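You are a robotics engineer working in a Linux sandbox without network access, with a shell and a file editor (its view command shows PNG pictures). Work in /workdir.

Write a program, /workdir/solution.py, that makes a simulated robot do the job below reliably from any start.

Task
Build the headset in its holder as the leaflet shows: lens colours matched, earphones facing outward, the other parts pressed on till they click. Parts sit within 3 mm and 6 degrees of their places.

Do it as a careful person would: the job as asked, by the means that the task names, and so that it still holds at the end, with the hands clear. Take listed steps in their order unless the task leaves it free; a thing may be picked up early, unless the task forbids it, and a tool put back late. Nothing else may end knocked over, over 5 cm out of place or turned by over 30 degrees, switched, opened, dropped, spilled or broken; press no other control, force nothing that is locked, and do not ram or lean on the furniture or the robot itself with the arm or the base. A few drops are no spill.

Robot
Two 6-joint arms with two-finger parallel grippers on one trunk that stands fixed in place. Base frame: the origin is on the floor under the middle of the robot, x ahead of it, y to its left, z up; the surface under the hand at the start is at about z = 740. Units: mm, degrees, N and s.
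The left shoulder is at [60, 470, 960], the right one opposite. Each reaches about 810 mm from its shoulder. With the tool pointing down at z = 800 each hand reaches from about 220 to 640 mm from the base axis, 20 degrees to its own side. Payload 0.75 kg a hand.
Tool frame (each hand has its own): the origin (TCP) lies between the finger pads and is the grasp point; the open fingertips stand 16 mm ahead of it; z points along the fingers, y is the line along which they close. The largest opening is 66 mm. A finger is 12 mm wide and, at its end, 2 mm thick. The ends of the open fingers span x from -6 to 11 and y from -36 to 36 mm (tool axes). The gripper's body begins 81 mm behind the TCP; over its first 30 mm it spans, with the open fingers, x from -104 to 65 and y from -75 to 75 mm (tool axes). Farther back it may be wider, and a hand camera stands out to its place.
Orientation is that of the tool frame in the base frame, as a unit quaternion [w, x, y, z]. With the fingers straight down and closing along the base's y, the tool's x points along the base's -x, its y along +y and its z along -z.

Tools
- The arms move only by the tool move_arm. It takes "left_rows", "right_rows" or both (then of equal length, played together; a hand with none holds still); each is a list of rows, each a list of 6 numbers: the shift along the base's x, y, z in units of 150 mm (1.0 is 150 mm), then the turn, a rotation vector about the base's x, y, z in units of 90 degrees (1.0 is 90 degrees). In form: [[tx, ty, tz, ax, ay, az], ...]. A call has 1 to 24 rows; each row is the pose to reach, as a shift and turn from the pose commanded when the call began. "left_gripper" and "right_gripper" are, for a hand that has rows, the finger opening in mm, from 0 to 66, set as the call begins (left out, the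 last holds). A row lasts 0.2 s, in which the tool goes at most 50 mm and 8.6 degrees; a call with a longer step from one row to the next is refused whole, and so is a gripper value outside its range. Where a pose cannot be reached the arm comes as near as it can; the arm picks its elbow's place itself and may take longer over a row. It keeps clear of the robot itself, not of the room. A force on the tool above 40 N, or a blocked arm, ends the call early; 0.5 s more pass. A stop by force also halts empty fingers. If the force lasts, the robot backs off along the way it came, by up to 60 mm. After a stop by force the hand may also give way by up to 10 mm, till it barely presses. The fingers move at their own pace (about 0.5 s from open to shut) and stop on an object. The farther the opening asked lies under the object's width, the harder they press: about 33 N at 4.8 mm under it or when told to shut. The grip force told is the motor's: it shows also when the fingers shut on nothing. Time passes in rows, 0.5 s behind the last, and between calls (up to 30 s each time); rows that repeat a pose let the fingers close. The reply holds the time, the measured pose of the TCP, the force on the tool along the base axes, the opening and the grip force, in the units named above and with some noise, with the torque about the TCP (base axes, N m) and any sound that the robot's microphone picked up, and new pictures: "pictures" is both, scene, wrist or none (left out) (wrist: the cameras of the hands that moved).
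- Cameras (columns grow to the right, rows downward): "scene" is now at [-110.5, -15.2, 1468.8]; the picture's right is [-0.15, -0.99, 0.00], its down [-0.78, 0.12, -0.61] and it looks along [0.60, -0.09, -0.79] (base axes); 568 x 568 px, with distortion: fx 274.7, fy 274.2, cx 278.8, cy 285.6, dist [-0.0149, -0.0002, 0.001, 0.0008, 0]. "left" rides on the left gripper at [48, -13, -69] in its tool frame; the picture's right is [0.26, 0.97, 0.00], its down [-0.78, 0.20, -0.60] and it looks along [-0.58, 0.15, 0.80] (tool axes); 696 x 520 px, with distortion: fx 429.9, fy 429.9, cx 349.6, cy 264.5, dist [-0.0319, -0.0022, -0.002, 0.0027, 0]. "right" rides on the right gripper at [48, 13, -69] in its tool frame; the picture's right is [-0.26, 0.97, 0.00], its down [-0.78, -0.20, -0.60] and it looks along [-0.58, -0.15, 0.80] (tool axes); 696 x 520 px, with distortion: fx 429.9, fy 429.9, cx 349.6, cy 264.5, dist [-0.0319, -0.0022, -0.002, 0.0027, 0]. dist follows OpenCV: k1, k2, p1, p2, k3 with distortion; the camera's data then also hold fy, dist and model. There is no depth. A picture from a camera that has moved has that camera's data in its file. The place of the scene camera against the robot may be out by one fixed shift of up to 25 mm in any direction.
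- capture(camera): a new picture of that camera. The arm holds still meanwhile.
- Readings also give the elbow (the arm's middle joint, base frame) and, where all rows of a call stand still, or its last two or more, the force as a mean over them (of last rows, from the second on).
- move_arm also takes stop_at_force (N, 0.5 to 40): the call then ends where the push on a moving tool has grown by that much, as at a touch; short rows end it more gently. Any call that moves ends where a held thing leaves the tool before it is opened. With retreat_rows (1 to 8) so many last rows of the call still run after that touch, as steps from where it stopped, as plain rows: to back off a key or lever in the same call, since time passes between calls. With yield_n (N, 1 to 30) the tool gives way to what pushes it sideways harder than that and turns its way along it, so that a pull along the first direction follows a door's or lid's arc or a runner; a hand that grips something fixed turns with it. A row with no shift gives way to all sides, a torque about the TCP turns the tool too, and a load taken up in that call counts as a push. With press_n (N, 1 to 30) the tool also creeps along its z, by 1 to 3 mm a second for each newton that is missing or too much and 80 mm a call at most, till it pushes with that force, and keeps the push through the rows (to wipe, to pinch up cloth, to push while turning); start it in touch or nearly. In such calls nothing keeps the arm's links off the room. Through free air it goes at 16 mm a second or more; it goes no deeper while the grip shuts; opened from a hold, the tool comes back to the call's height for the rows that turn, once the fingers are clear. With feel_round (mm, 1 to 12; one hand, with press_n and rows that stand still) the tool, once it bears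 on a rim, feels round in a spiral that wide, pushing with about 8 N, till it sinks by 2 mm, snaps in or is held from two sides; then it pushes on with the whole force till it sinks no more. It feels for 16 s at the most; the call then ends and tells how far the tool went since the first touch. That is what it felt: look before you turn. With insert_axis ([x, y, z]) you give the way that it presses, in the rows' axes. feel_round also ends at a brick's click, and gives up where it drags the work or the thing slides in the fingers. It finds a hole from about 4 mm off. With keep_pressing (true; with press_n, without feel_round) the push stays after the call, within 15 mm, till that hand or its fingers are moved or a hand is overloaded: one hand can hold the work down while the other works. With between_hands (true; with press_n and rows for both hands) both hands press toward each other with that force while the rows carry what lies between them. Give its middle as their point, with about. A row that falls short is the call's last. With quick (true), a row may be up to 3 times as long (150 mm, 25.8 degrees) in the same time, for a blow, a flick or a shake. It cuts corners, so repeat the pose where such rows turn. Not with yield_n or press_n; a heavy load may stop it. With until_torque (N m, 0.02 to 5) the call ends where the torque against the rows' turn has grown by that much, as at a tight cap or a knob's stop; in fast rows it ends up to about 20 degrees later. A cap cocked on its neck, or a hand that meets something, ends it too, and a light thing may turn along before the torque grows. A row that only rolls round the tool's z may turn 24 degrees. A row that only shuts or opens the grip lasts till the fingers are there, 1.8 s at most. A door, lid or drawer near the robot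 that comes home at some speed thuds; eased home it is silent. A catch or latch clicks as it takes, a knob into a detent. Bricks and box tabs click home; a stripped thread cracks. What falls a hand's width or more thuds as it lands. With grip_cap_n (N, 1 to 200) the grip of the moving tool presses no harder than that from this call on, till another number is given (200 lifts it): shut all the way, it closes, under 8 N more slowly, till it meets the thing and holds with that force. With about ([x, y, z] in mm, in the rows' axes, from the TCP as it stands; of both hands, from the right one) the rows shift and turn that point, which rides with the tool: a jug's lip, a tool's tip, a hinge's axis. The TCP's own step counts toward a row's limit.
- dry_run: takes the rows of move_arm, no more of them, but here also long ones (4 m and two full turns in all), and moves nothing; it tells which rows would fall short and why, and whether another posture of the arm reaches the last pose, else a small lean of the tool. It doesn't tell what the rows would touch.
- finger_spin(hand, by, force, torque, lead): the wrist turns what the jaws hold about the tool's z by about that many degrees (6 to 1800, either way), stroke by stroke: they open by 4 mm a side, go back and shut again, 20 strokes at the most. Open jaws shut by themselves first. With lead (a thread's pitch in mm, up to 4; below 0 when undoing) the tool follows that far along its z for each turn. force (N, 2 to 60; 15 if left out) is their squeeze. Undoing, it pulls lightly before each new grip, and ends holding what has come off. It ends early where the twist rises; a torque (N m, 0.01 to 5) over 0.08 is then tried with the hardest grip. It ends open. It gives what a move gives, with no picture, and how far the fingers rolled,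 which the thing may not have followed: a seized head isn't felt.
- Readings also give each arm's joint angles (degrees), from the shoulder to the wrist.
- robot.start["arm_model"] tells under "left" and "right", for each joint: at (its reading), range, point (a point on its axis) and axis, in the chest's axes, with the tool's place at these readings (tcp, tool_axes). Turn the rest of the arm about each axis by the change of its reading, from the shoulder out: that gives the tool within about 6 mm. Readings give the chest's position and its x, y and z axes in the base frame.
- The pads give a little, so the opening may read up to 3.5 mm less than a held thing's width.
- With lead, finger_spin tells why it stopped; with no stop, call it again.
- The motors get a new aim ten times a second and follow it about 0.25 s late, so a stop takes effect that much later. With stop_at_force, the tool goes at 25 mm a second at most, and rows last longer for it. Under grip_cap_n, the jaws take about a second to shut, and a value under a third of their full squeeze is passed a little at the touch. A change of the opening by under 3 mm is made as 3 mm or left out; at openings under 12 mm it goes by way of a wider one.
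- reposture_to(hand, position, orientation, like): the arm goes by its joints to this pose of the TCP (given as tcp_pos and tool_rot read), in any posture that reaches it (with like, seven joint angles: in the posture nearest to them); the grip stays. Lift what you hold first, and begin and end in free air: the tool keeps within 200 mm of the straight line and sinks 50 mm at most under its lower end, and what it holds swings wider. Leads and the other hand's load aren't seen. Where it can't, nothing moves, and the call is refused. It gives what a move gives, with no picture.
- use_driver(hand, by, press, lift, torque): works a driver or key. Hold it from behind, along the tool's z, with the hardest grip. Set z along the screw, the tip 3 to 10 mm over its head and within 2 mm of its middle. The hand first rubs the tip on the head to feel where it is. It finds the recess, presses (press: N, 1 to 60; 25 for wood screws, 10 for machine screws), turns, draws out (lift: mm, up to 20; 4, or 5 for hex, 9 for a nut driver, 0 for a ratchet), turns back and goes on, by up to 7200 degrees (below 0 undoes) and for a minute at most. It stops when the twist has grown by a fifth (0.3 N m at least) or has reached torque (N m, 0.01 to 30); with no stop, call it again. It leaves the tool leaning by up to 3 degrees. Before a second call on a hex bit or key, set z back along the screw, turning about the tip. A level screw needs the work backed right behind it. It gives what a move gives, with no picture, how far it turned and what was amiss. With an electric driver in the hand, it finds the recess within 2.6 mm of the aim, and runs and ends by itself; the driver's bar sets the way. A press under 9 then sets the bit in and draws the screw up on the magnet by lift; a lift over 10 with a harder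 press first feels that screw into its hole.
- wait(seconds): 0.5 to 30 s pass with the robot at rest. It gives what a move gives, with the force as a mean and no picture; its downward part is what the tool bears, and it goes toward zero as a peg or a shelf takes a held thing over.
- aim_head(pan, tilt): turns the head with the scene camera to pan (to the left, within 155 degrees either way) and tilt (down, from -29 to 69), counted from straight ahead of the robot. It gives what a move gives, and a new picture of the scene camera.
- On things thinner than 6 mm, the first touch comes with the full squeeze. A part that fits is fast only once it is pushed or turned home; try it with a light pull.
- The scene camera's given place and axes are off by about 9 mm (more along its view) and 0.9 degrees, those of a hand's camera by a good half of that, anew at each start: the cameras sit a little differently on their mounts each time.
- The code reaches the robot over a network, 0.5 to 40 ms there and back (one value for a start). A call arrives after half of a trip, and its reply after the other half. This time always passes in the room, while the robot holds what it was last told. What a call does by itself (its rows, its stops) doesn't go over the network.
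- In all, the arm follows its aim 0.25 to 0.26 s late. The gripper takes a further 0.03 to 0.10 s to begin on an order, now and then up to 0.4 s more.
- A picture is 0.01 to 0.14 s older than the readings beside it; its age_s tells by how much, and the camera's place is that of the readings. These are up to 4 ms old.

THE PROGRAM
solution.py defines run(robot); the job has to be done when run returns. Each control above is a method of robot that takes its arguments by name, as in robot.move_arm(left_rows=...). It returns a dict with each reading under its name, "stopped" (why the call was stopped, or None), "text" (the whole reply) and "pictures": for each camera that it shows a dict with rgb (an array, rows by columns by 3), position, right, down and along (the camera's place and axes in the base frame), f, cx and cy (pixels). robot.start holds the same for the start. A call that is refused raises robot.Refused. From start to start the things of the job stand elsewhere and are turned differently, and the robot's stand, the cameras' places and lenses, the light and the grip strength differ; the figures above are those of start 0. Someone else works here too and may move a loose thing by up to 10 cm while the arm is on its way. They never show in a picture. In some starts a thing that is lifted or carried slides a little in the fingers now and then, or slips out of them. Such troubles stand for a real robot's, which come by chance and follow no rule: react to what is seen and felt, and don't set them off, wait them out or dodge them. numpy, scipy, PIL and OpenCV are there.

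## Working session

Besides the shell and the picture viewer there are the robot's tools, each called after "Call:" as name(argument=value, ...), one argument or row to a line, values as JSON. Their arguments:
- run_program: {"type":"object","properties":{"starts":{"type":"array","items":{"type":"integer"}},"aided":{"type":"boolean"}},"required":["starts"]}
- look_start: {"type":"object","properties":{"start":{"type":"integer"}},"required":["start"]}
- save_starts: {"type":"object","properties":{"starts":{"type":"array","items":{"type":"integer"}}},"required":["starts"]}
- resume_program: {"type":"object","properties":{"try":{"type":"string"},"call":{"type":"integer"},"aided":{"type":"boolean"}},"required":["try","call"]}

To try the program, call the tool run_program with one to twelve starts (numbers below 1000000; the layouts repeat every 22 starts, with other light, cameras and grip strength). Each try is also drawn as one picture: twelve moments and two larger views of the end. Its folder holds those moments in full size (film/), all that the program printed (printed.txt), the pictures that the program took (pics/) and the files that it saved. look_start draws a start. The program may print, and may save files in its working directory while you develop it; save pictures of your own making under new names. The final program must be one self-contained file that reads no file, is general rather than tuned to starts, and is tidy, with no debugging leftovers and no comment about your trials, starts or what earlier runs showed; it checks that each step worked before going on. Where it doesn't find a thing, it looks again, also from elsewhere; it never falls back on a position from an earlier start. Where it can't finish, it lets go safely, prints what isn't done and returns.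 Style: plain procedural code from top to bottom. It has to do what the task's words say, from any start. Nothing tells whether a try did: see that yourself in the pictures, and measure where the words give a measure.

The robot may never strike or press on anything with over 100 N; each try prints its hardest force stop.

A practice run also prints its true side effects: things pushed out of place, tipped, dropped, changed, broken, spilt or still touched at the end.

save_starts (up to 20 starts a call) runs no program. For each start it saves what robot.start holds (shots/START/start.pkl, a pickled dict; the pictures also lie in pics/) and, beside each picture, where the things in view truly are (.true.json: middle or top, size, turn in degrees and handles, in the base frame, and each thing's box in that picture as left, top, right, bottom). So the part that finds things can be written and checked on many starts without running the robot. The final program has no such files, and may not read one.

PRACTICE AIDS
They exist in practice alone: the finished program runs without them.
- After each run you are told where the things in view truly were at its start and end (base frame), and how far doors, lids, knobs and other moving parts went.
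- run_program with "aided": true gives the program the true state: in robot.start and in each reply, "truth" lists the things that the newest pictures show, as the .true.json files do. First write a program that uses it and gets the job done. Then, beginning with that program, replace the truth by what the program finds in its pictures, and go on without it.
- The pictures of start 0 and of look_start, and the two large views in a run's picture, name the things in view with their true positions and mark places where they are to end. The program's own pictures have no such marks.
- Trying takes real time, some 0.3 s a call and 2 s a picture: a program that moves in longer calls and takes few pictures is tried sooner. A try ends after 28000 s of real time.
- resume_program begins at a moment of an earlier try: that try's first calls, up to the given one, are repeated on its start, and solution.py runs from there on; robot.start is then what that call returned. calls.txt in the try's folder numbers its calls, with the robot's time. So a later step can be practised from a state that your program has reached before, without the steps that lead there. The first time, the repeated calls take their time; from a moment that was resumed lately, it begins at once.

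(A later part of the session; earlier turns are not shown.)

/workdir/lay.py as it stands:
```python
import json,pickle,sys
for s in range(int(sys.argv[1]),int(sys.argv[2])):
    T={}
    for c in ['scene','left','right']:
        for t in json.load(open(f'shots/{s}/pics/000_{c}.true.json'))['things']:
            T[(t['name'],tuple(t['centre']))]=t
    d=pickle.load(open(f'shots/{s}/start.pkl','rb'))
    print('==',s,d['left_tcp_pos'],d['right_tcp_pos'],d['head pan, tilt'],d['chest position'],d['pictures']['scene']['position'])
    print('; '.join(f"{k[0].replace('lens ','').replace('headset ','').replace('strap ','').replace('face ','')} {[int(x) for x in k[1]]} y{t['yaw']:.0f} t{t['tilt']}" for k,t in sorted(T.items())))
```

```bash
cd /workdir; ls -R runs/004_start0 | head -80; cat runs/004_start0/calls.txt | cut -c1-300
```

```text
runs/004_start0:
calls.txt
film
film.png
log.pkl
pics
printed.txt
solution.py

runs/004_start0/film:
00_0s.png
01_0s.png
02_5s.png
03_5s.png
04_5s.png
05_11s.png
06_11s.png
07_16s.png
08_16s.png
09_16s.png
10_16s.png
11_16s.png

runs/004_start0/pics:
000_left.json
000_left.png
000_right.json
000_right.png
000_scene.json
000_scene.png
002_left.json
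002_left.png
003_left.json
003_left.png
005_left.json
005_left.png
006_left.json
006_left.png
007_left.json
007_left.png
008_left.json
008_left.png
010_left.json
010_left.png
012_scene.json
012_scene.png
1 1.4 s move_arm
2 3.4 s move_arm
3 5.3 s move_arm
4 6.9 s move_arm
5 7.9 s move_arm
6 9.4 s move_arm
7 10.9 s move_arm
8 12.2 s move_arm
9 14.8 s move_arm
10 15.9 s aim_head
```

View /workdir/runs/004_start0/film.png

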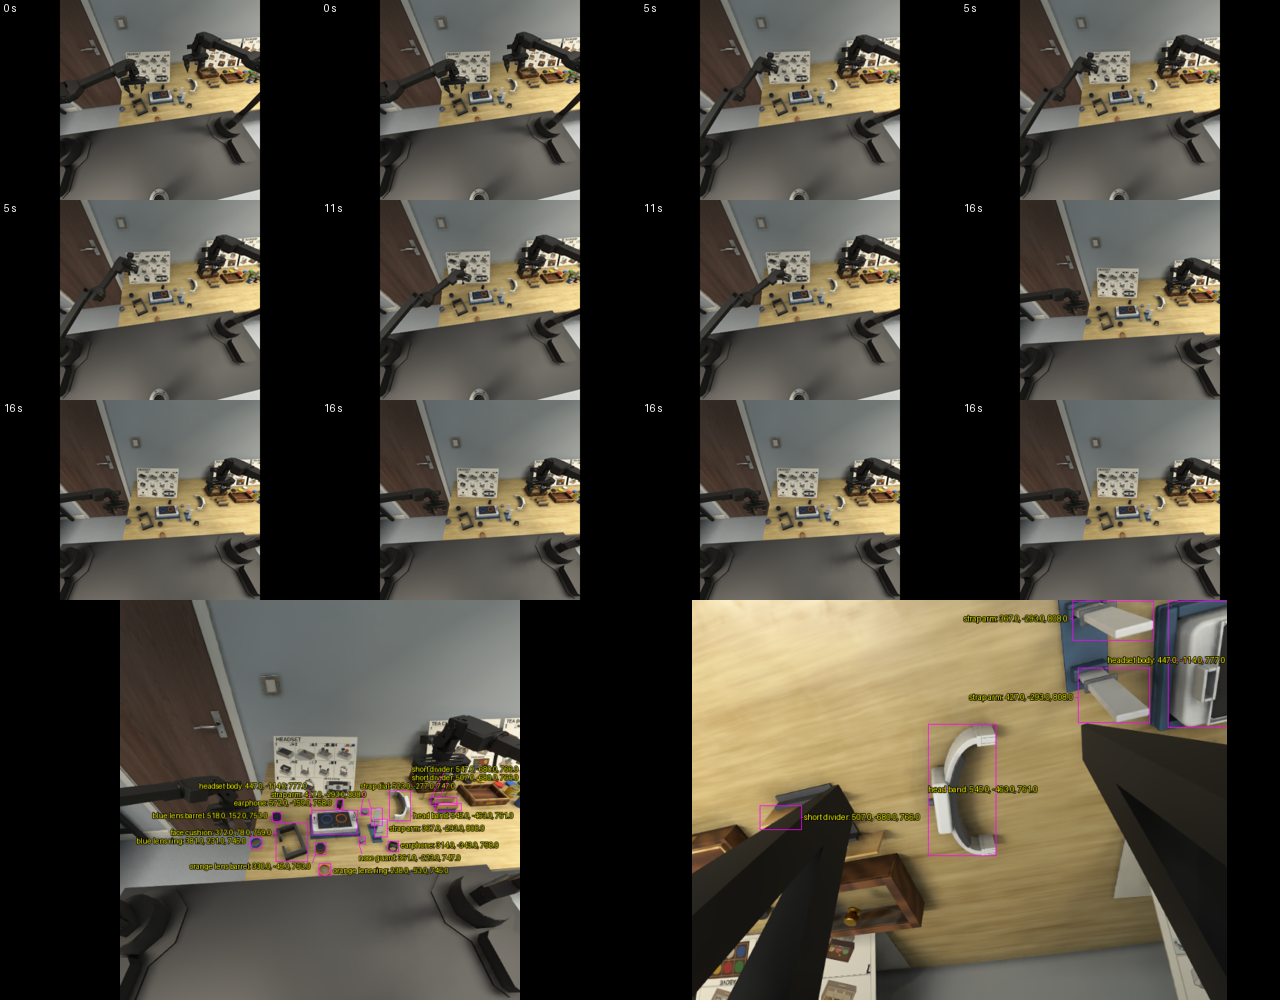

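```bash
cd /workdir; mkdir -p v; cat > mont.py <<'E'
import sys,cv2,numpy as np
# mont.py out cols scale rot files...
out,cols,sc,rot=sys.argv[1],int(sys.argv[2]),float(sys.argv[3]),int(sys.argv[4])
ims=[]
for f in sys.argv[5:]:
    im=cv2.imread(f)
    if rot: im=im[::-1,::-1].copy()
    im=cv2.resize(im,None,fx=sc,fy=sc,interpolation=cv2.INTER_CUBIC if sc>1 else cv2.INTER_AREA)
    cv2.putText(im,'/'.join(f.split('/')[-3::2])[-30:],(4,14),0,0.45,(0,255,255),1)
    ims.append(im)
H=max(i.shape[0] for i in ims);W=max(i.shape[1] for i in ims)
rows=(len(ims)+cols-1)//cols
M=np.zeros((rows*H,cols*W,3),np.uint8)
for k,i in enumerate(ims): M[k//cols*H:k//cols*H+i.shape[0],k%cols*W:k%cols*W+i.shape[1]]=i
cv2.imwrite(out,M)
E
cd runs/004_start0/pics; python3 ../../../mont.py ../../../v/a.png 2 1 1 002_left.png 003_left.png 005_left.png 006_left.png 007_left.png 008_left.png
```

```text
(no output)
```

View /workdir/v/a.png

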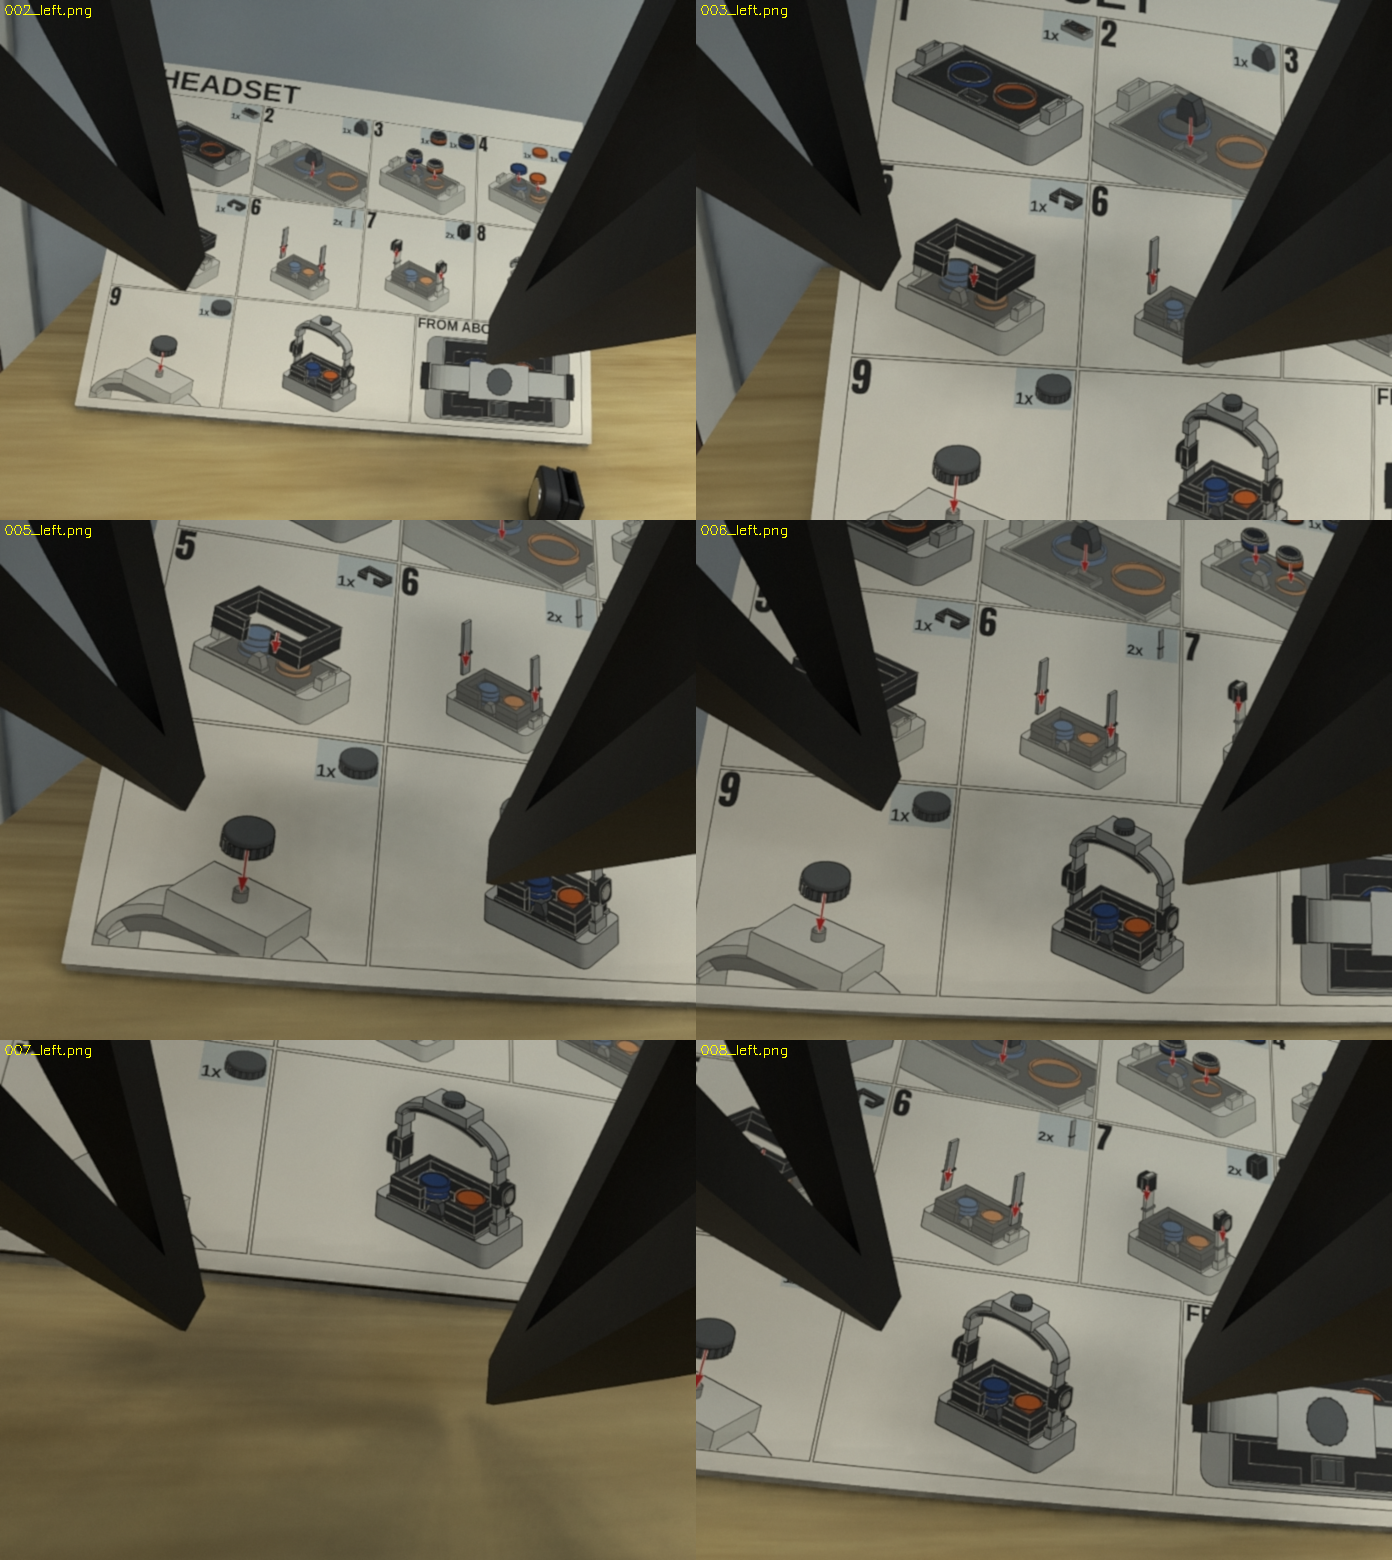

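```bash
cd /workdir
cat > lib0.py <<'E'
import numpy as np, pickle
from scipy.spatial.transform import Rotation as Rot
DOWN=np.array([[-1.,0,0],[0,1,0],[0,0,-1]])
def qR(q): return Rot.from_quat([q[1],q[2],q[3],q[0]]).as_matrix()
def rz(d): return Rot.from_euler('z',d,degrees=True).as_matrix()
def ry(d): return Rot.from_euler('y',d,degrees=True).as_matrix()
def rx(d): return Rot.from_euler('x',d,degrees=True).as_matrix()
SH={'left':np.array([60,470,960.]),'right':np.array([60,-470,960.])}
SG={'left':-1,'right':1}
L1,L2,L3,OFF=305.94,300.,199.7,11.31
def fk(h,q):
    s=SG[h]; A=rz(s*q[0])
    e=SH[h]+A@ry(q[1]+OFF)@[0,0,L1]; F=A@ry(q[1]+q[2]); w=e+F@[0,0,L2]
    R=F@rz(s*q[3])@ry(q[4])@rz(s*q[5])
    return w+R[:,2]*L3,R
def ik(h,p,R,maxr=590):
    s=SG[h]; w=p-R[:,2]*L3-SH[h]; d=np.linalg.norm(w)
    if d>maxr or d<150: return None
    a=np.degrees(np.arctan2(w[1],w[0])); el=np.degrees(np.arctan2(np.hypot(w[0],w[1]),w[2]))
    u=el-np.degrees(np.arccos((L1*L1+d*d-L2*L2)/(2*L1*d))); f=el+np.degrees(np.arccos((L2*L2+d*d-L1*L1)/(2*L2*d)))
    W=(rz(a)@ry(f)).T@R
    b=np.degrees(np.arccos(np.clip(W[2,2],-1,1))); c=np.degrees(np.arctan2(W[1,2],W[0,2])); g=np.degrees(np.arctan2(W[2,1],-W[2,0]))
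    q=np.array([s*a,u-OFF,f-u+OFF,s*c,b,s*g])
    if q[1]>68 or q[2]>170 or abs(q[3])>120 or q[4]>122 or q[4]<10 or abs(q[5])>170: return None
    return q
CMD={}
LOG=[]
def init(robot):
    for h in ('left','right'):
        CMD[h]=(np.array(robot.start[h+'_tcp_pos'],float),qR(robot.start[h+'_tool_rot']))
    LOG.append(('start',None,None,robot.start))
def path(h,p,R):
    p0,R0=CMD[h]; q0=ik(h,p0,R0,606); q1=ik(h,p,R,600)
    n=1
    while True:
        P=[fk(h,q0+(q1-q0)*i/n) for i in range(n+1)]
        if all(np.linalg.norm(a[0]-b[0])<48 and Rot.from_matrix(a[1]@b[1].T).magnitude()<np.radians(8.3) for a,b in zip(P,P[1:])): return P[1:]
        n+=1
def goto(robot,h,p,R,grip=None,pics=None,hold=1,**kw):
    p=np.array(p,float)
    P=path(h,p,R); P+=[P[-1]]*hold
    while P:
        p0,R0=CMD[h]; C,P=P[:24],P[24:]
        rows=[list(np.r_[(a-p0)/150,Rot.from_matrix(b@R0.T).as_rotvec(degrees=True)/90]) for a,b in C]
        a={h+'_rows':rows}
        if not P and pics: a['pictures']=pics
        if grip is not None: a[h+'_gripper']=grip
        r=robot.move_arm(**a,**kw); CMD[h]=C[-1]
        if r['stopped']:
            CMD[h]=(np.array(r[h+'_tcp_pos']),qR(r[h+'_tool_rot'])); break
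    e=np.array(r[h+'_tcp_pos'])-p; er=Rot.from_matrix(qR(r[h+'_tool_rot'])@R.T).as_rotvec(degrees=True)
    print(h,'to',np.round(p),'err',e.round(1),er.round(1),'F',r[h+'_ft_force'],'stop',r['stopped'],'t',r['clock'])
    LOG.append((h,p,R.copy(),r))
    return r
CAMP={'left':np.array([48,-13,-69.]),'right':np.array([48,13,-69.])}
CAMA={'left':np.array([-.58,.15,.8]),'right':np.array([-.58,-.15,.8])}
def lookpose(h,target,R,dist):
    a=R@CAMA[h]; a/=np.linalg.norm(a)
    return np.array(target,float)-a*dist-R@CAMP[h]
def lowest(p,R):
    pts=np.array([[x,y,z] for x in (-104,65) for y in (-75,75) for z in (-81,-111)]+[[0,-36,16],[0,36,16]])
    return (p+pts@R.T)[:,2].min()
def look(robot,h,target,R,dist,zmin=790,**kw):
    p=lookpose(h,target,R,dist)
    if ik(h,p,R) is None or lowest(p,R)<zmin:
        print('skip',h,target); return None
    return goto(robot,h,p,R,pics='wrist',**kw)
def up(robot,h,z=960):
    p,R=CMD[h]; p=np.array([p[0],p[1],max(z,p[2])])
    while ik(h,p,R) is None:
        d=p-SH[h]; d[2]=0; p=p-d/np.linalg.norm(d)*10
    return goto(robot,h,p,R,hold=0)
E
cat lib0.py > solution.py; cat >> solution.py <<'E'
def run(robot):
    init(robot)
    B=np.array([447,-115,790.])
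    goto(robot,'left',[300,300,1000],DOWN)
    h='right'
    for yaw,pit,off,d in [(0,15,(0,0,0),260),(0,30,(-20,0,0),170),(0,0,(-35,0,0),150),(0,10,(0,33,0),140),(0,10,(0,-33,0),140),(0,20,(0,-85,10),150),(20,0,(0,85,10),150),(20,-20,(0,0,0),260),(90,0,(0,-60,0),230),(90,0,(0,40,0),170),(-60,0,(0,-40,0),220),(-100,0,(0,-70,0),170),(170,-10,(0,0,0),260),(170,-10,(-30,-30,0),150),(170,0,(0,-80,10),150)]:
        look(robot,h,B+off,rz(yaw)@ry(pit)@DOWN,d,zmin=820)
    up(robot,h,1000)
    for yaw,pit,T,d in [(0,0,(367,-293,800),230),(60,0,(397,-293,800),260),(-60,0,(397,-293,800),260)]:
        look(robot,h,T,rz(yaw)@ry(pit)@DOWN,d,zmin=880)
    for T,d in [((545,-463,760),200),((314,-343,758),135),((361,-223,747),150),((523,-277,747),150),((330,-45,753),140),((238,-53,745),140)]:
        for yaw,pit in [(0,0),(70,0),(-70,0),(150,0)]:
            R=rz(yaw)@ry(pit)@DOWN; p=lookpose(h,T,R,d)
            if ik(h,p,R) is None or ik(h,p+[0,0,100],R) is None: continue
            up(robot,h,920)
            goto(robot,h,[p[0],p[1],920],R,hold=0)
            look(robot,h,T,R,d,zmin=770)
    up(robot,h,1000)
    pickle.dump(LOG,open('log.pkl','wb'))
E
python3 - <<'E'
import pickle
from lib0 import *
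for s in range(3):
  d=pickle.load(open(f'shots/{s}/start.pkl','rb'))
  for h in SH:
    q=np.delete(d['arm_model'][h]['at'],2); p,R=fk(h,q)
    print(p-d[h+'_tcp_pos'],Rot.from_matrix(R@qR(d[h+'_tool_rot']).T).as_rotvec(degrees=True),ik(h,p,R)-q)
E
```

```text
[ 0.2879095  -0.38943428 -0.31229939] [-0.01143743  0.05321426 -0.0334709 ] [ 0.00000000e+00 -1.06581410e-14  4.26325641e-14  1.11022302e-16
 -2.84217094e-14  0.00000000e+00]
[0.37945904 0.13205622 0.0037037 ] [ 0.00139343 -0.02263548  0.05414504] [ 3.55271368e-15  2.13162821e-14 -2.84217094e-14  8.32667268e-17
  1.42108547e-14  3.55271368e-15]
[ 0.1768463  -0.36233606  0.01057481] [ 0.05482484  0.05189218 -0.01831656] [ 7.10542736e-15 -1.57651669e-14  2.84217094e-14  3.29597460e-16
 -1.42108547e-14  1.42108547e-14]
[ 0.19167761  0.19989524 -0.12950004] [ 0.01078577  0.06902523 -0.00426329] [ 0.00000000e+00  1.77635684e-14 -1.42108547e-14  2.77555756e-16
  0.00000000e+00  0.00000000e+00]
Traceback (most recent call last):
  File "<stdin>", line 7, in <module>
TypeError: unsupported operand type(s) for -: 'NoneType' and 'float'
```

Call:
run_program(
  starts=[0],
  aided=true,
)

```text
start 0: the program ran to its end; ended at 203 s after 97 calls; force stops 0; side effects: none; picture: runs/005_start0/film.png
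truly, at the start (base frame, mm): earphone middle [572.0, -159.0, 758.0], turned 63.0 degrees; earphone middle [314.0, -343.0, 758.0], turned 162.0 degrees; nose guard middle [361.0, -223.0, 747.0], turned 111.0 degrees; blue lens barrel middle [518.0, 152.0, 753.0], turned 31.0 degrees; orange lens barrel middle [330.0, -45.0, 753.0], turned 179.0 degrees; blue lens ring middle [381.0, 231.0, 745.0], turned -108.0 degrees; orange lens ring middle [238.0, -53.0, 745.0], turned -36.0 degrees; face cushion middle [372.0, 78.0, 759.0], turned -161.0 degrees; strap arm middle [367.0, -293.0, 808.0], turned 0.0 degrees; strap arm middle [427.0, -293.0, 808.0], turned 0.0 degrees; head band middle [545.0, -463.0, 761.0], turned -12.0 degrees; strap dial middle [523.0, -277.0, 747.0], turned -167.0 degrees; headset body middle [447.0, -115.0, 777.0], turned -90.0 degrees; leaflet middle [757.0, -48.0, 873.0], turned -97.0 degrees
truly, at the end (base frame, mm): earphone middle [572.0, -159.0, 758.0], turned 63.0 degrees; earphone middle [314.0, -343.0, 758.0], turned 162.0 degrees; nose guard middle [361.0, -223.0, 747.0], turned 111.0 degrees; blue lens barrel middle [518.0, 152.0, 753.0], turned 31.0 degrees; orange lens barrel middle [330.0, -45.0, 753.0], turned 179.0 degrees; blue lens ring middle [381.0, 231.0, 745.0], turned -108.0 degrees; orange lens ring middle [238.0, -53.0, 745.0], turned -36.0 degrees; face cushion middle [372.0, 78.0, 759.0], turned -161.0 degrees; strap arm middle [360.0, -293.0, 808.0], turned 0.0 degrees; strap arm middle [427.0, -293.0, 808.0], turned 0.0 degrees; head band middle [545.0, -463.0, 761.0], turned -12.0 degrees; strap dial middle [523.0, -277.0, 747.0], turned -167.0 degrees; headset body middle [447.0, -115.0, 777.0], turned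 -90.0 degrees
4] [-0.7  3.9 -0. ] F [-0.2, 0.3, -3.3] stop None t 148.2
right to [297. -37. 920.] err [ 0.1 -1.4 -9. ] [-1.1  0.1  0.3] F [5.0, 8.7, -0.6] stop None t 152.6
right to [297. -37. 796.] err [-0.2 -3.6  2.7] [ 0.  -0.8  0. ] F [1.5, 1.5, 2.8] stop None t 153.9
right to [297. -37. 920.] err [ -0.5  -4.9 -16. ] [-1.8  0.  -0.2] F [0.0, -0.2, -3.5] stop None t 155.1
right to [311. -73. 920.] err [-3.  -1.  -8.5] [-0.5  0.9 -0.2] F [4.1, 8.8, -0.3] stop None t 157.4
right to [311. -73. 796.] err [-2.4  0.1  2.2] [0.7 0.2 0. ] F [0.5, 1.1, 2.4] stop None t 158.7
right to [311. -73. 920.] err [ -5.6  -4.5 -15.8] [-0.9  1.3  0.2] F [-1.6, 0.7, -3.2] stop None t 159.8
right to [326. -11. 920.] err [-0.3 -5.1 -3.6] [-2.1 -0.   0.2] F [-4.7, -9.0, -1.6] stop None t 163.8
right to [326. -11. 796.] err [ 2.4 -1.3  1.6] [-1.7 -0.4  0.1] F [2.0, 1.1, 2.2] stop None t 165.1
right to [326. -11. 920.] err [  0.7  -4.4 -18.2] [-3.5  0.5 -0.2] F [0.1, -0.7, -3.3] stop None t 166.3
right to [355. -69. 920.] err [ -3.3  -0.7 -10.7] [-1.5  2.4 -0.3] F [3.9, 4.3, -0.2] stop None t 172.9
right to [355. -69. 796.] err [-2.6 -1.   4.4] [-0.5  1.6 -0. ] F [0.6, 2.1, 2.8] stop None t 174.2
right to [355. -69. 920.] err [ -4.8  -3.6 -15.1] [-2.2  3.   0.3] F [-1.3, -0.1, -3.1] stop None t 175.3
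right to [205. -45. 920.] err [ 0.4 -1.6 -6.9] [-1.4 -0.3  0. ] F [2.0, 5.3, -1.5] stop None t 179.7
right to [205. -45. 788.] err [ 0.9 -3.   4. ] [ 0. -1.  0.] F [0.7, 0.7, 2.1] stop None t 181.0
right to [205. -45. 920.] err [  0.3  -6.2 -12.1] [-1.9 -0.5 -0.3] F [-0.4, -1.4, -3.2] stop None t 182.1
right to [219. -81. 920.] err [-2.5 -0.5 -4.7] [-0.2  0.7  0. ] F [2.6, 7.0, -0.5] stop None t 184.5
right to [219. -81. 788.] err [-0.9  2.6 43.7] [0.9 0.2 0. ] F [-0.2, 1.2, 2.6] stop None t 185.6
right to [219. -81. 920.] err [-1.3  1.2 29.2] [-0.9  0.9  0.3] F [-0.8, 0.6, -2.7] stop None t 186.8
right to [234. -19. 920.] err [ 3.2 -0.4 37.7] [-2.4 -0.3  0.2] F [-2.4, -7.7, -0.3] stop None t 190.7
right to [234. -19. 788.] err [ 2.7  2.3 43.9] [-1.5 -0.5 -0. ] F [1.4, 0.9, 1.8] stop None t 192.0
right to [234. -19. 920.] err [ 1.7  0.  25.3] [-3.3  0.1 -0.4] F [1.1, -1.1, -3.1] stop None t 193.2
right to [263. -77. 920.] err [-1.2  6.  32.3] [-1.4  2.  -0.2] F [3.7, 7.9, 0.1] stop None t 199.8
right to [263. -77. 788.] err [ 0.3  3.2 44.4] [-0.2  1.4 -0.2] F [0.0, 0.7, 2.2] stop None t 201.1
right to [ 263.  -77. 1000.] err [ 0.5  5.2 28.2] [-1.8  2.4  0.5] F [-0.6, 0.1, -2.6] stop None t 202.6
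```

```bash
cd /workdir; cd runs/005_start0/pics; ls *.png | tr '\n' ' '; F=$(ls *_right.png | sed -n 2,7p); python3 ../../../mont.py ../../../v/a.png 2 1 1 $F;  F=$(ls *_right.png | sed -n 8,13p); python3 ../../../mont.py ../../../v/b.png 2 1 1 $F; cd ..; python3 - <<'E'
import pickle
L=pickle.load(open('log.pkl','rb'))
for l in L[-9:-5]: print(l[3]['text'][:400]); print()
print([ (k) for k in L[3][3].keys()]); print(L[3][3]['truth'])
E
```

```text
000_left.png 000_right.png 000_scene.png 002_right.png 003_right.png 005_right.png 006_right.png 007_right.png 008_right.png 010_right.png 011_right.png 012_right.png 014_right.png 015_right.png 019_right.png 021_right.png 023_right.png 024_right.png 028_right.png 032_right.png 036_right.png 041_right.png 045_right.png 048_right.png 053_right.png 058_right.png 062_right.png 065_right.png 069_right.png 075_right.png 079_right.png 082_right.png 086_right.png 091_right.png 095_right.png 098_right.png 102_right.png 107_right.png 110_right.png 114_right.png 117_right.png 122_right.png clock: 184.5
left_tcp_pos: [299.2, 298.9, 1006.6]
left_tool_rot: [0.001, -0.001, 1.0, -0.004]
left_ft_force: [-0.3, 0.2, -0.3]
left_ft_torque: [0.0, -0.02, 0.0]
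left_gripper_width: 65.9
left_gripper_force: 0.1
left_joint angles: [35.3, -11.4, 0.0, 112.9, 0.4, 78.2, 35.3]
left_elbow: [59.1, 471.0, 1266.1]
right_tcp_pos: [216.6, -82.0, 915.3]
right_tool_rot: [-0.006, -0.574, 0.819, 0.002]
right_ft_f

clock: 185.6
left_tcp_pos: [299.2, 298.9, 1006.6]
left_tool_rot: [0.001, -0.001, 1.0, -0.004]
left_ft_force: [0.3, 0.0, 1.6]
left_ft_torque: [0.02, 0.0, -0.01]
left_gripper_width: 65.9
left_gripper_force: 0.0
left_joint angles: [35.3, -11.4, 0.0, 112.9, 0.4, 78.2, 35.3]
left_elbow: [59.1, 471.0, 1266.1]
right_tcp_pos: [218.2, -78.9, 831.8]
right_tool_rot: [0.003, -0.574, 0.819, 0.007]
right_ft_for

clock: 186.8
left_tcp_pos: [299.2, 298.9, 1006.6]
left_tool_rot: [0.001, -0.001, 1.0, -0.004]
left_ft_force: [-0.8, -0.4, 0.1]
left_ft_torque: [-0.02, 0.03, 0.01]
left_gripper_width: 65.9
left_gripper_force: 0.0
left_joint angles: [35.3, -11.4, 0.0, 112.9, 0.4, 78.2, 35.3]
left_elbow: [59.1, 471.0, 1266.1]
right_tcp_pos: [217.8, -80.3, 949.2]
right_tool_rot: [-0.011, -0.576, 0.818, -0.002]
right_f

clock: 190.7
left_tcp_pos: [299.2, 298.9, 1006.6]
left_tool_rot: [0.001, -0.001, 1.0, -0.004]
left_ft_force: [-0.5, 0.1, -0.1]
left_ft_torque: [-0.03, 0.02, -0.03]
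left_gripper_width: 65.9
left_gripper_force: 0.1
left_joint angles: [35.3, -11.4, 0.0, 112.9, 0.4, 78.2, 35.3]
left_elbow: [59.1, 471.0, 1266.1]
right_tcp_pos: [237.4, -19.4, 957.7]
right_tool_rot: [0.014, 0.572, 0.82, -0.016]
right_ft_

['stopped', 'text', 'clock', 'left_tcp_pos', 'left_tool_rot', 'left_ft_force', 'left_ft_torque', 'left_gripper_width', 'left_gripper_force', 'left_joint angles', 'left_elbow', 'right_tcp_pos', 'right_tool_rot', 'right_ft_force', 'right_ft_torque', 'right_gripper_width', 'right_gripper_force', 'right_joint angles', 'right_elbow', "right joints allow a turn about the tool's z of", 'chest position', 'chest axes', 'head pan, tilt', 'truth', 'pictures']
[{'name': 'earphone', 'centre': [572.0, -159.0, 758.0], 'size': [24.0, 34.0, 36.0], 'yaw': 63.0, 'tilt': 0, 'foot_top_z': [740.0, 776.0]}, {'name': 'earphone', 'centre': [314.0, -343.0, 758.0], 'size': [24.0, 34.0, 36.0], 'yaw': 162.0, 'tilt': 0, 'foot_top_z': [740.0, 776.0]}, {'name': 'nose guard', 'centre': [361.0, -223.0, 747.0], 'size': [22.0, 14.0, 24.0], 'yaw': 111.0, 'tilt': 90, 'foot_top_z': [740.0, 754.0]}, {'name': 'blue lens barrel', 'centre': [518.0, 152.0, 753.0], 'size': [42.0, 42.0, 26.0], 'yaw': 31.0, 'tilt': 0, 'foot_top_z': [740.0, 766.0]}, {'name': 'orange lens barrel', 'centre': [330.0, -45.0, 753.0], 'size': [42.0, 42.0, 26.0], 'yaw': 179.0, 'tilt': 0, 'foot_top_z': [740.0, 766.0]}, {'name': 'blue lens ring', 'centre': [381.0, 231.0, 745.0], 'size': [46.0, 46.0, 11.0], 'yaw': -108.0, 'tilt': 0, 'foot_top_z': [740.0, 751.0]}, {'name': 'orange lens ring', 'centre': [238.0, -53.0, 745.0], 'size': [46.0, 46.0, 11.0], 'yaw': -36.0, 'tilt': 0, 'foot_top_z': [740.0, 751.0]}, {'name': 'face cushion', 'centre': [372.0, 78.0, 759.0], 'size': [148.0, 92.0, 38.0], 'yaw': -161.0, 'tilt':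 0, 'foot_top_z': [740.0, 778.0]}, {'name': 'strap arm', 'centre': [367.0, -293.0, 808.0], 'size': [12.0, 30.0, 128.0], 'yaw': 0.0, 'tilt': 0, 'foot_top_z': [744.0, 872.0]}, {'name': 'strap arm', 'centre': [427.0, -293.0, 808.0], 'size': [12.0, 30.0, 128.0], 'yaw': 0.0, 'tilt': 0, 'foot_top_z': [744.0, 872.0]}, {'name': 'head band', 'centre': [545.0, -463.0, 761.0], 'size': [187.0, 46.0, 86.0], 'yaw': -12.0, 'tilt': 83, 'foot_top_z': [732.0, 789.0]}, {'name': 'strap dial', 'centre': [523.0, -277.0, 747.0], 'size': [34.0, 34.0, 14.0], 'yaw': -167.0, 'tilt': 0, 'foot_top_z': [740.0, 754.0]}, {'name': 'headset body', 'centre': [447.0, -115.0, 777.0], 'size': [196.0, 102.0, 58.0], 'yaw': -90.0, 'tilt': 0, 'foot_top_z': [748.0, 806.0]}, {'name': 'leaflet', 'centre': [757.0, -48.0, 873.0], 'size': [420.0, 193.0, 265.0], 'yaw': -97.0, 'tilt': 0, 'foot_top_z': [740.0, 1005.0]}]
```

View /workdir/v/a.png

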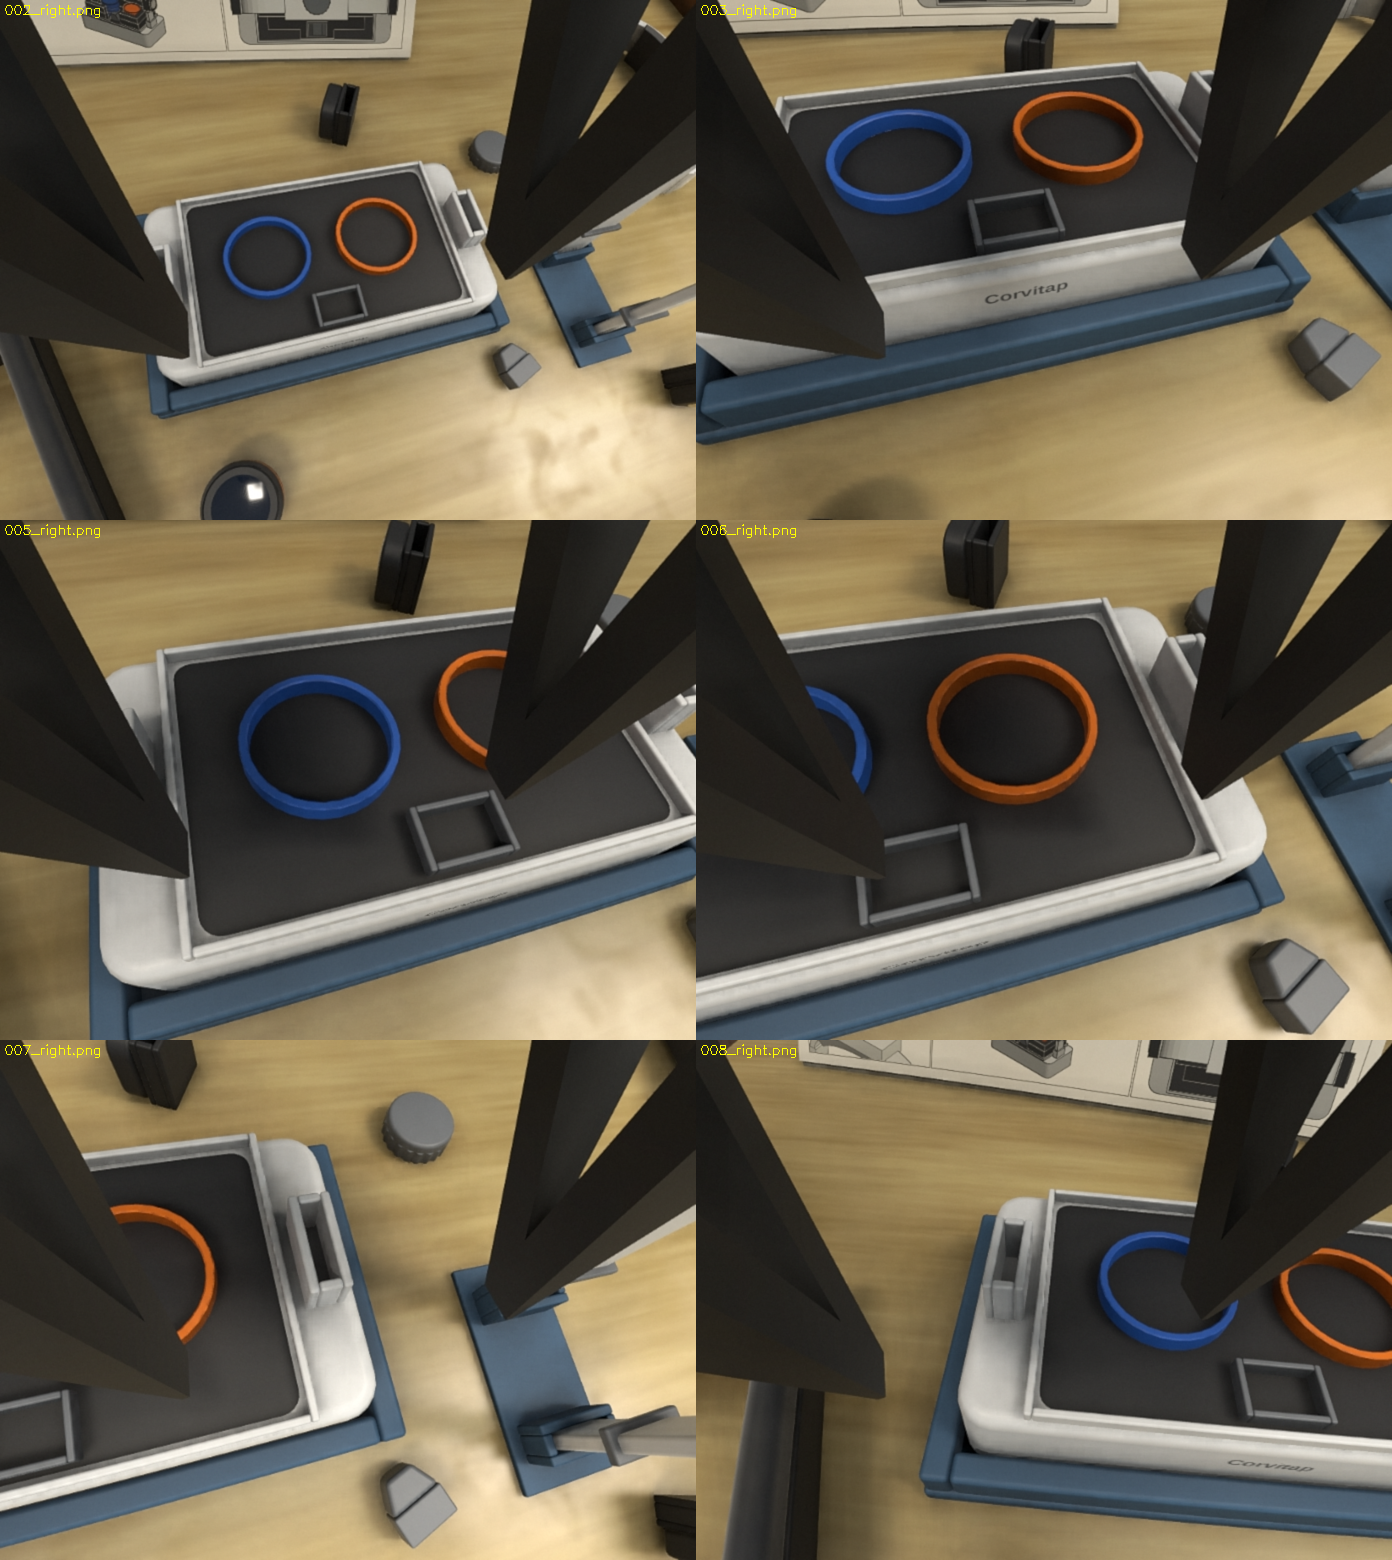

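View /workdir/v/b.png

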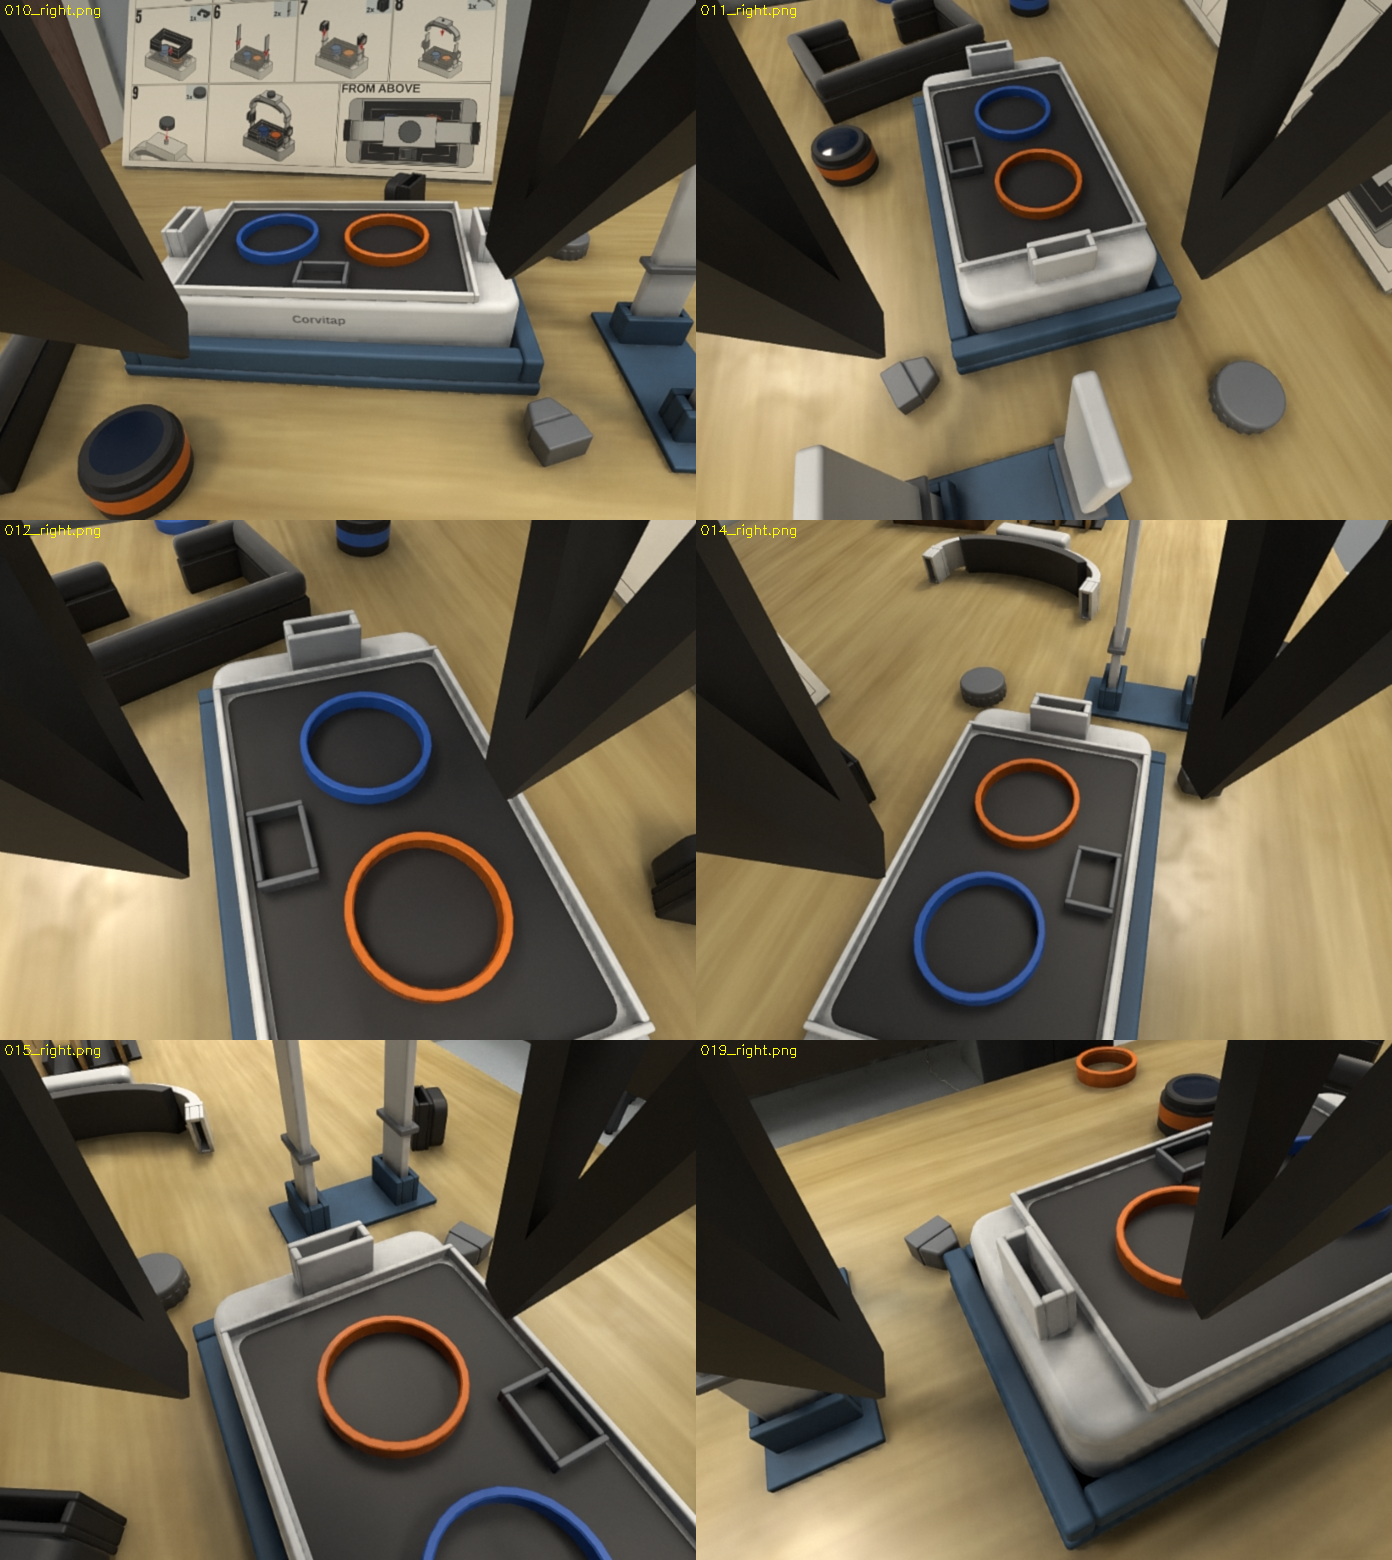

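```bash
cd /workdir; cat > crop.py <<'E'
import sys,cv2,numpy as np
# crop.py out cols size scale dir  file:cx:cy ...   (coordinates in the 180-rotated picture; default centre)
out,cols,S,sc,d=sys.argv[1],int(sys.argv[2]),int(sys.argv[3]),float(sys.argv[4]),sys.argv[5]
g=0.6
ims=[]
for a in sys.argv[6:]:
    a=a.split(':'); im=cv2.imread(f'{d}/{a[0]}.png')[::-1,::-1].copy()
    cx,cy=(int(a[1]),int(a[2])) if len(a)>1 else (348,260)
    im=cv2.getRectSubPix(im,(S,S),(cx,cy)); im=((im/255.)**g*255).astype(np.uint8)
    im=cv2.resize(im,None,fx=sc,fy=sc,interpolation=cv2.INTER_CUBIC)
    cv2.putText(im,a[0],(4,14),0,0.45,(0,255,255),1); ims.append(im)
H,W=ims[0].shape[:2]; rows=(len(ims)+cols-1)//cols
M=np.zeros((rows*H,cols*W,3),np.uint8)
for k,i in enumerate(ims): M[k//cols*H:k//cols*H+H,k%cols*W:k%cols*W+W]=i
cv2.imwrite(out,M)
E
cd runs/005_start0/pics; python3 ../../../mont.py ../../../v/a.png 2 1 1 028_right.png 032_right.png 041_right.png 045_right.png 048_right.png 053_right.png; cd /workdir; python3 crop.py v/b.png 4 220 1.6 runs/005_start0/pics 058_right 062_right 065_right 069_right 075_right 079_right 082_right 086_right 091_right 095_right 098_right 102_right 107_right 110_right 114_right 117_right; python3 - <<'E'
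import pickle
L=pickle.load(open('runs/005_start0/log.pkl','rb'))
print(L[-8][3]['text'][-500:])
E
```

```text
, 0.04, -0.13]
right_gripper_width: 65.9
right_gripper_force: 0.0
right_joint angles: [67.7, 24.3, 0.0, 101.9, 0.7, 53.1, -2.8]
right_elbow: [126.9, -305.1, 1209.1]
right hand out of reach, approached as far as the arm can: row 3 (row 3: the arm would meet the robot's body; short by 40.0 mm and 0.0 degrees)
right joints allow a turn about the tool's z of: [170.0, -170.0]
chest position: [0.1, 0.1, 959.9]
chest axes: [[1.0, 0.0, 0.0], [0.0, 1.0, 0.0], [0.0, 0.0, 1.0]]
head pan, tilt: [-8.9, 52.5]
```

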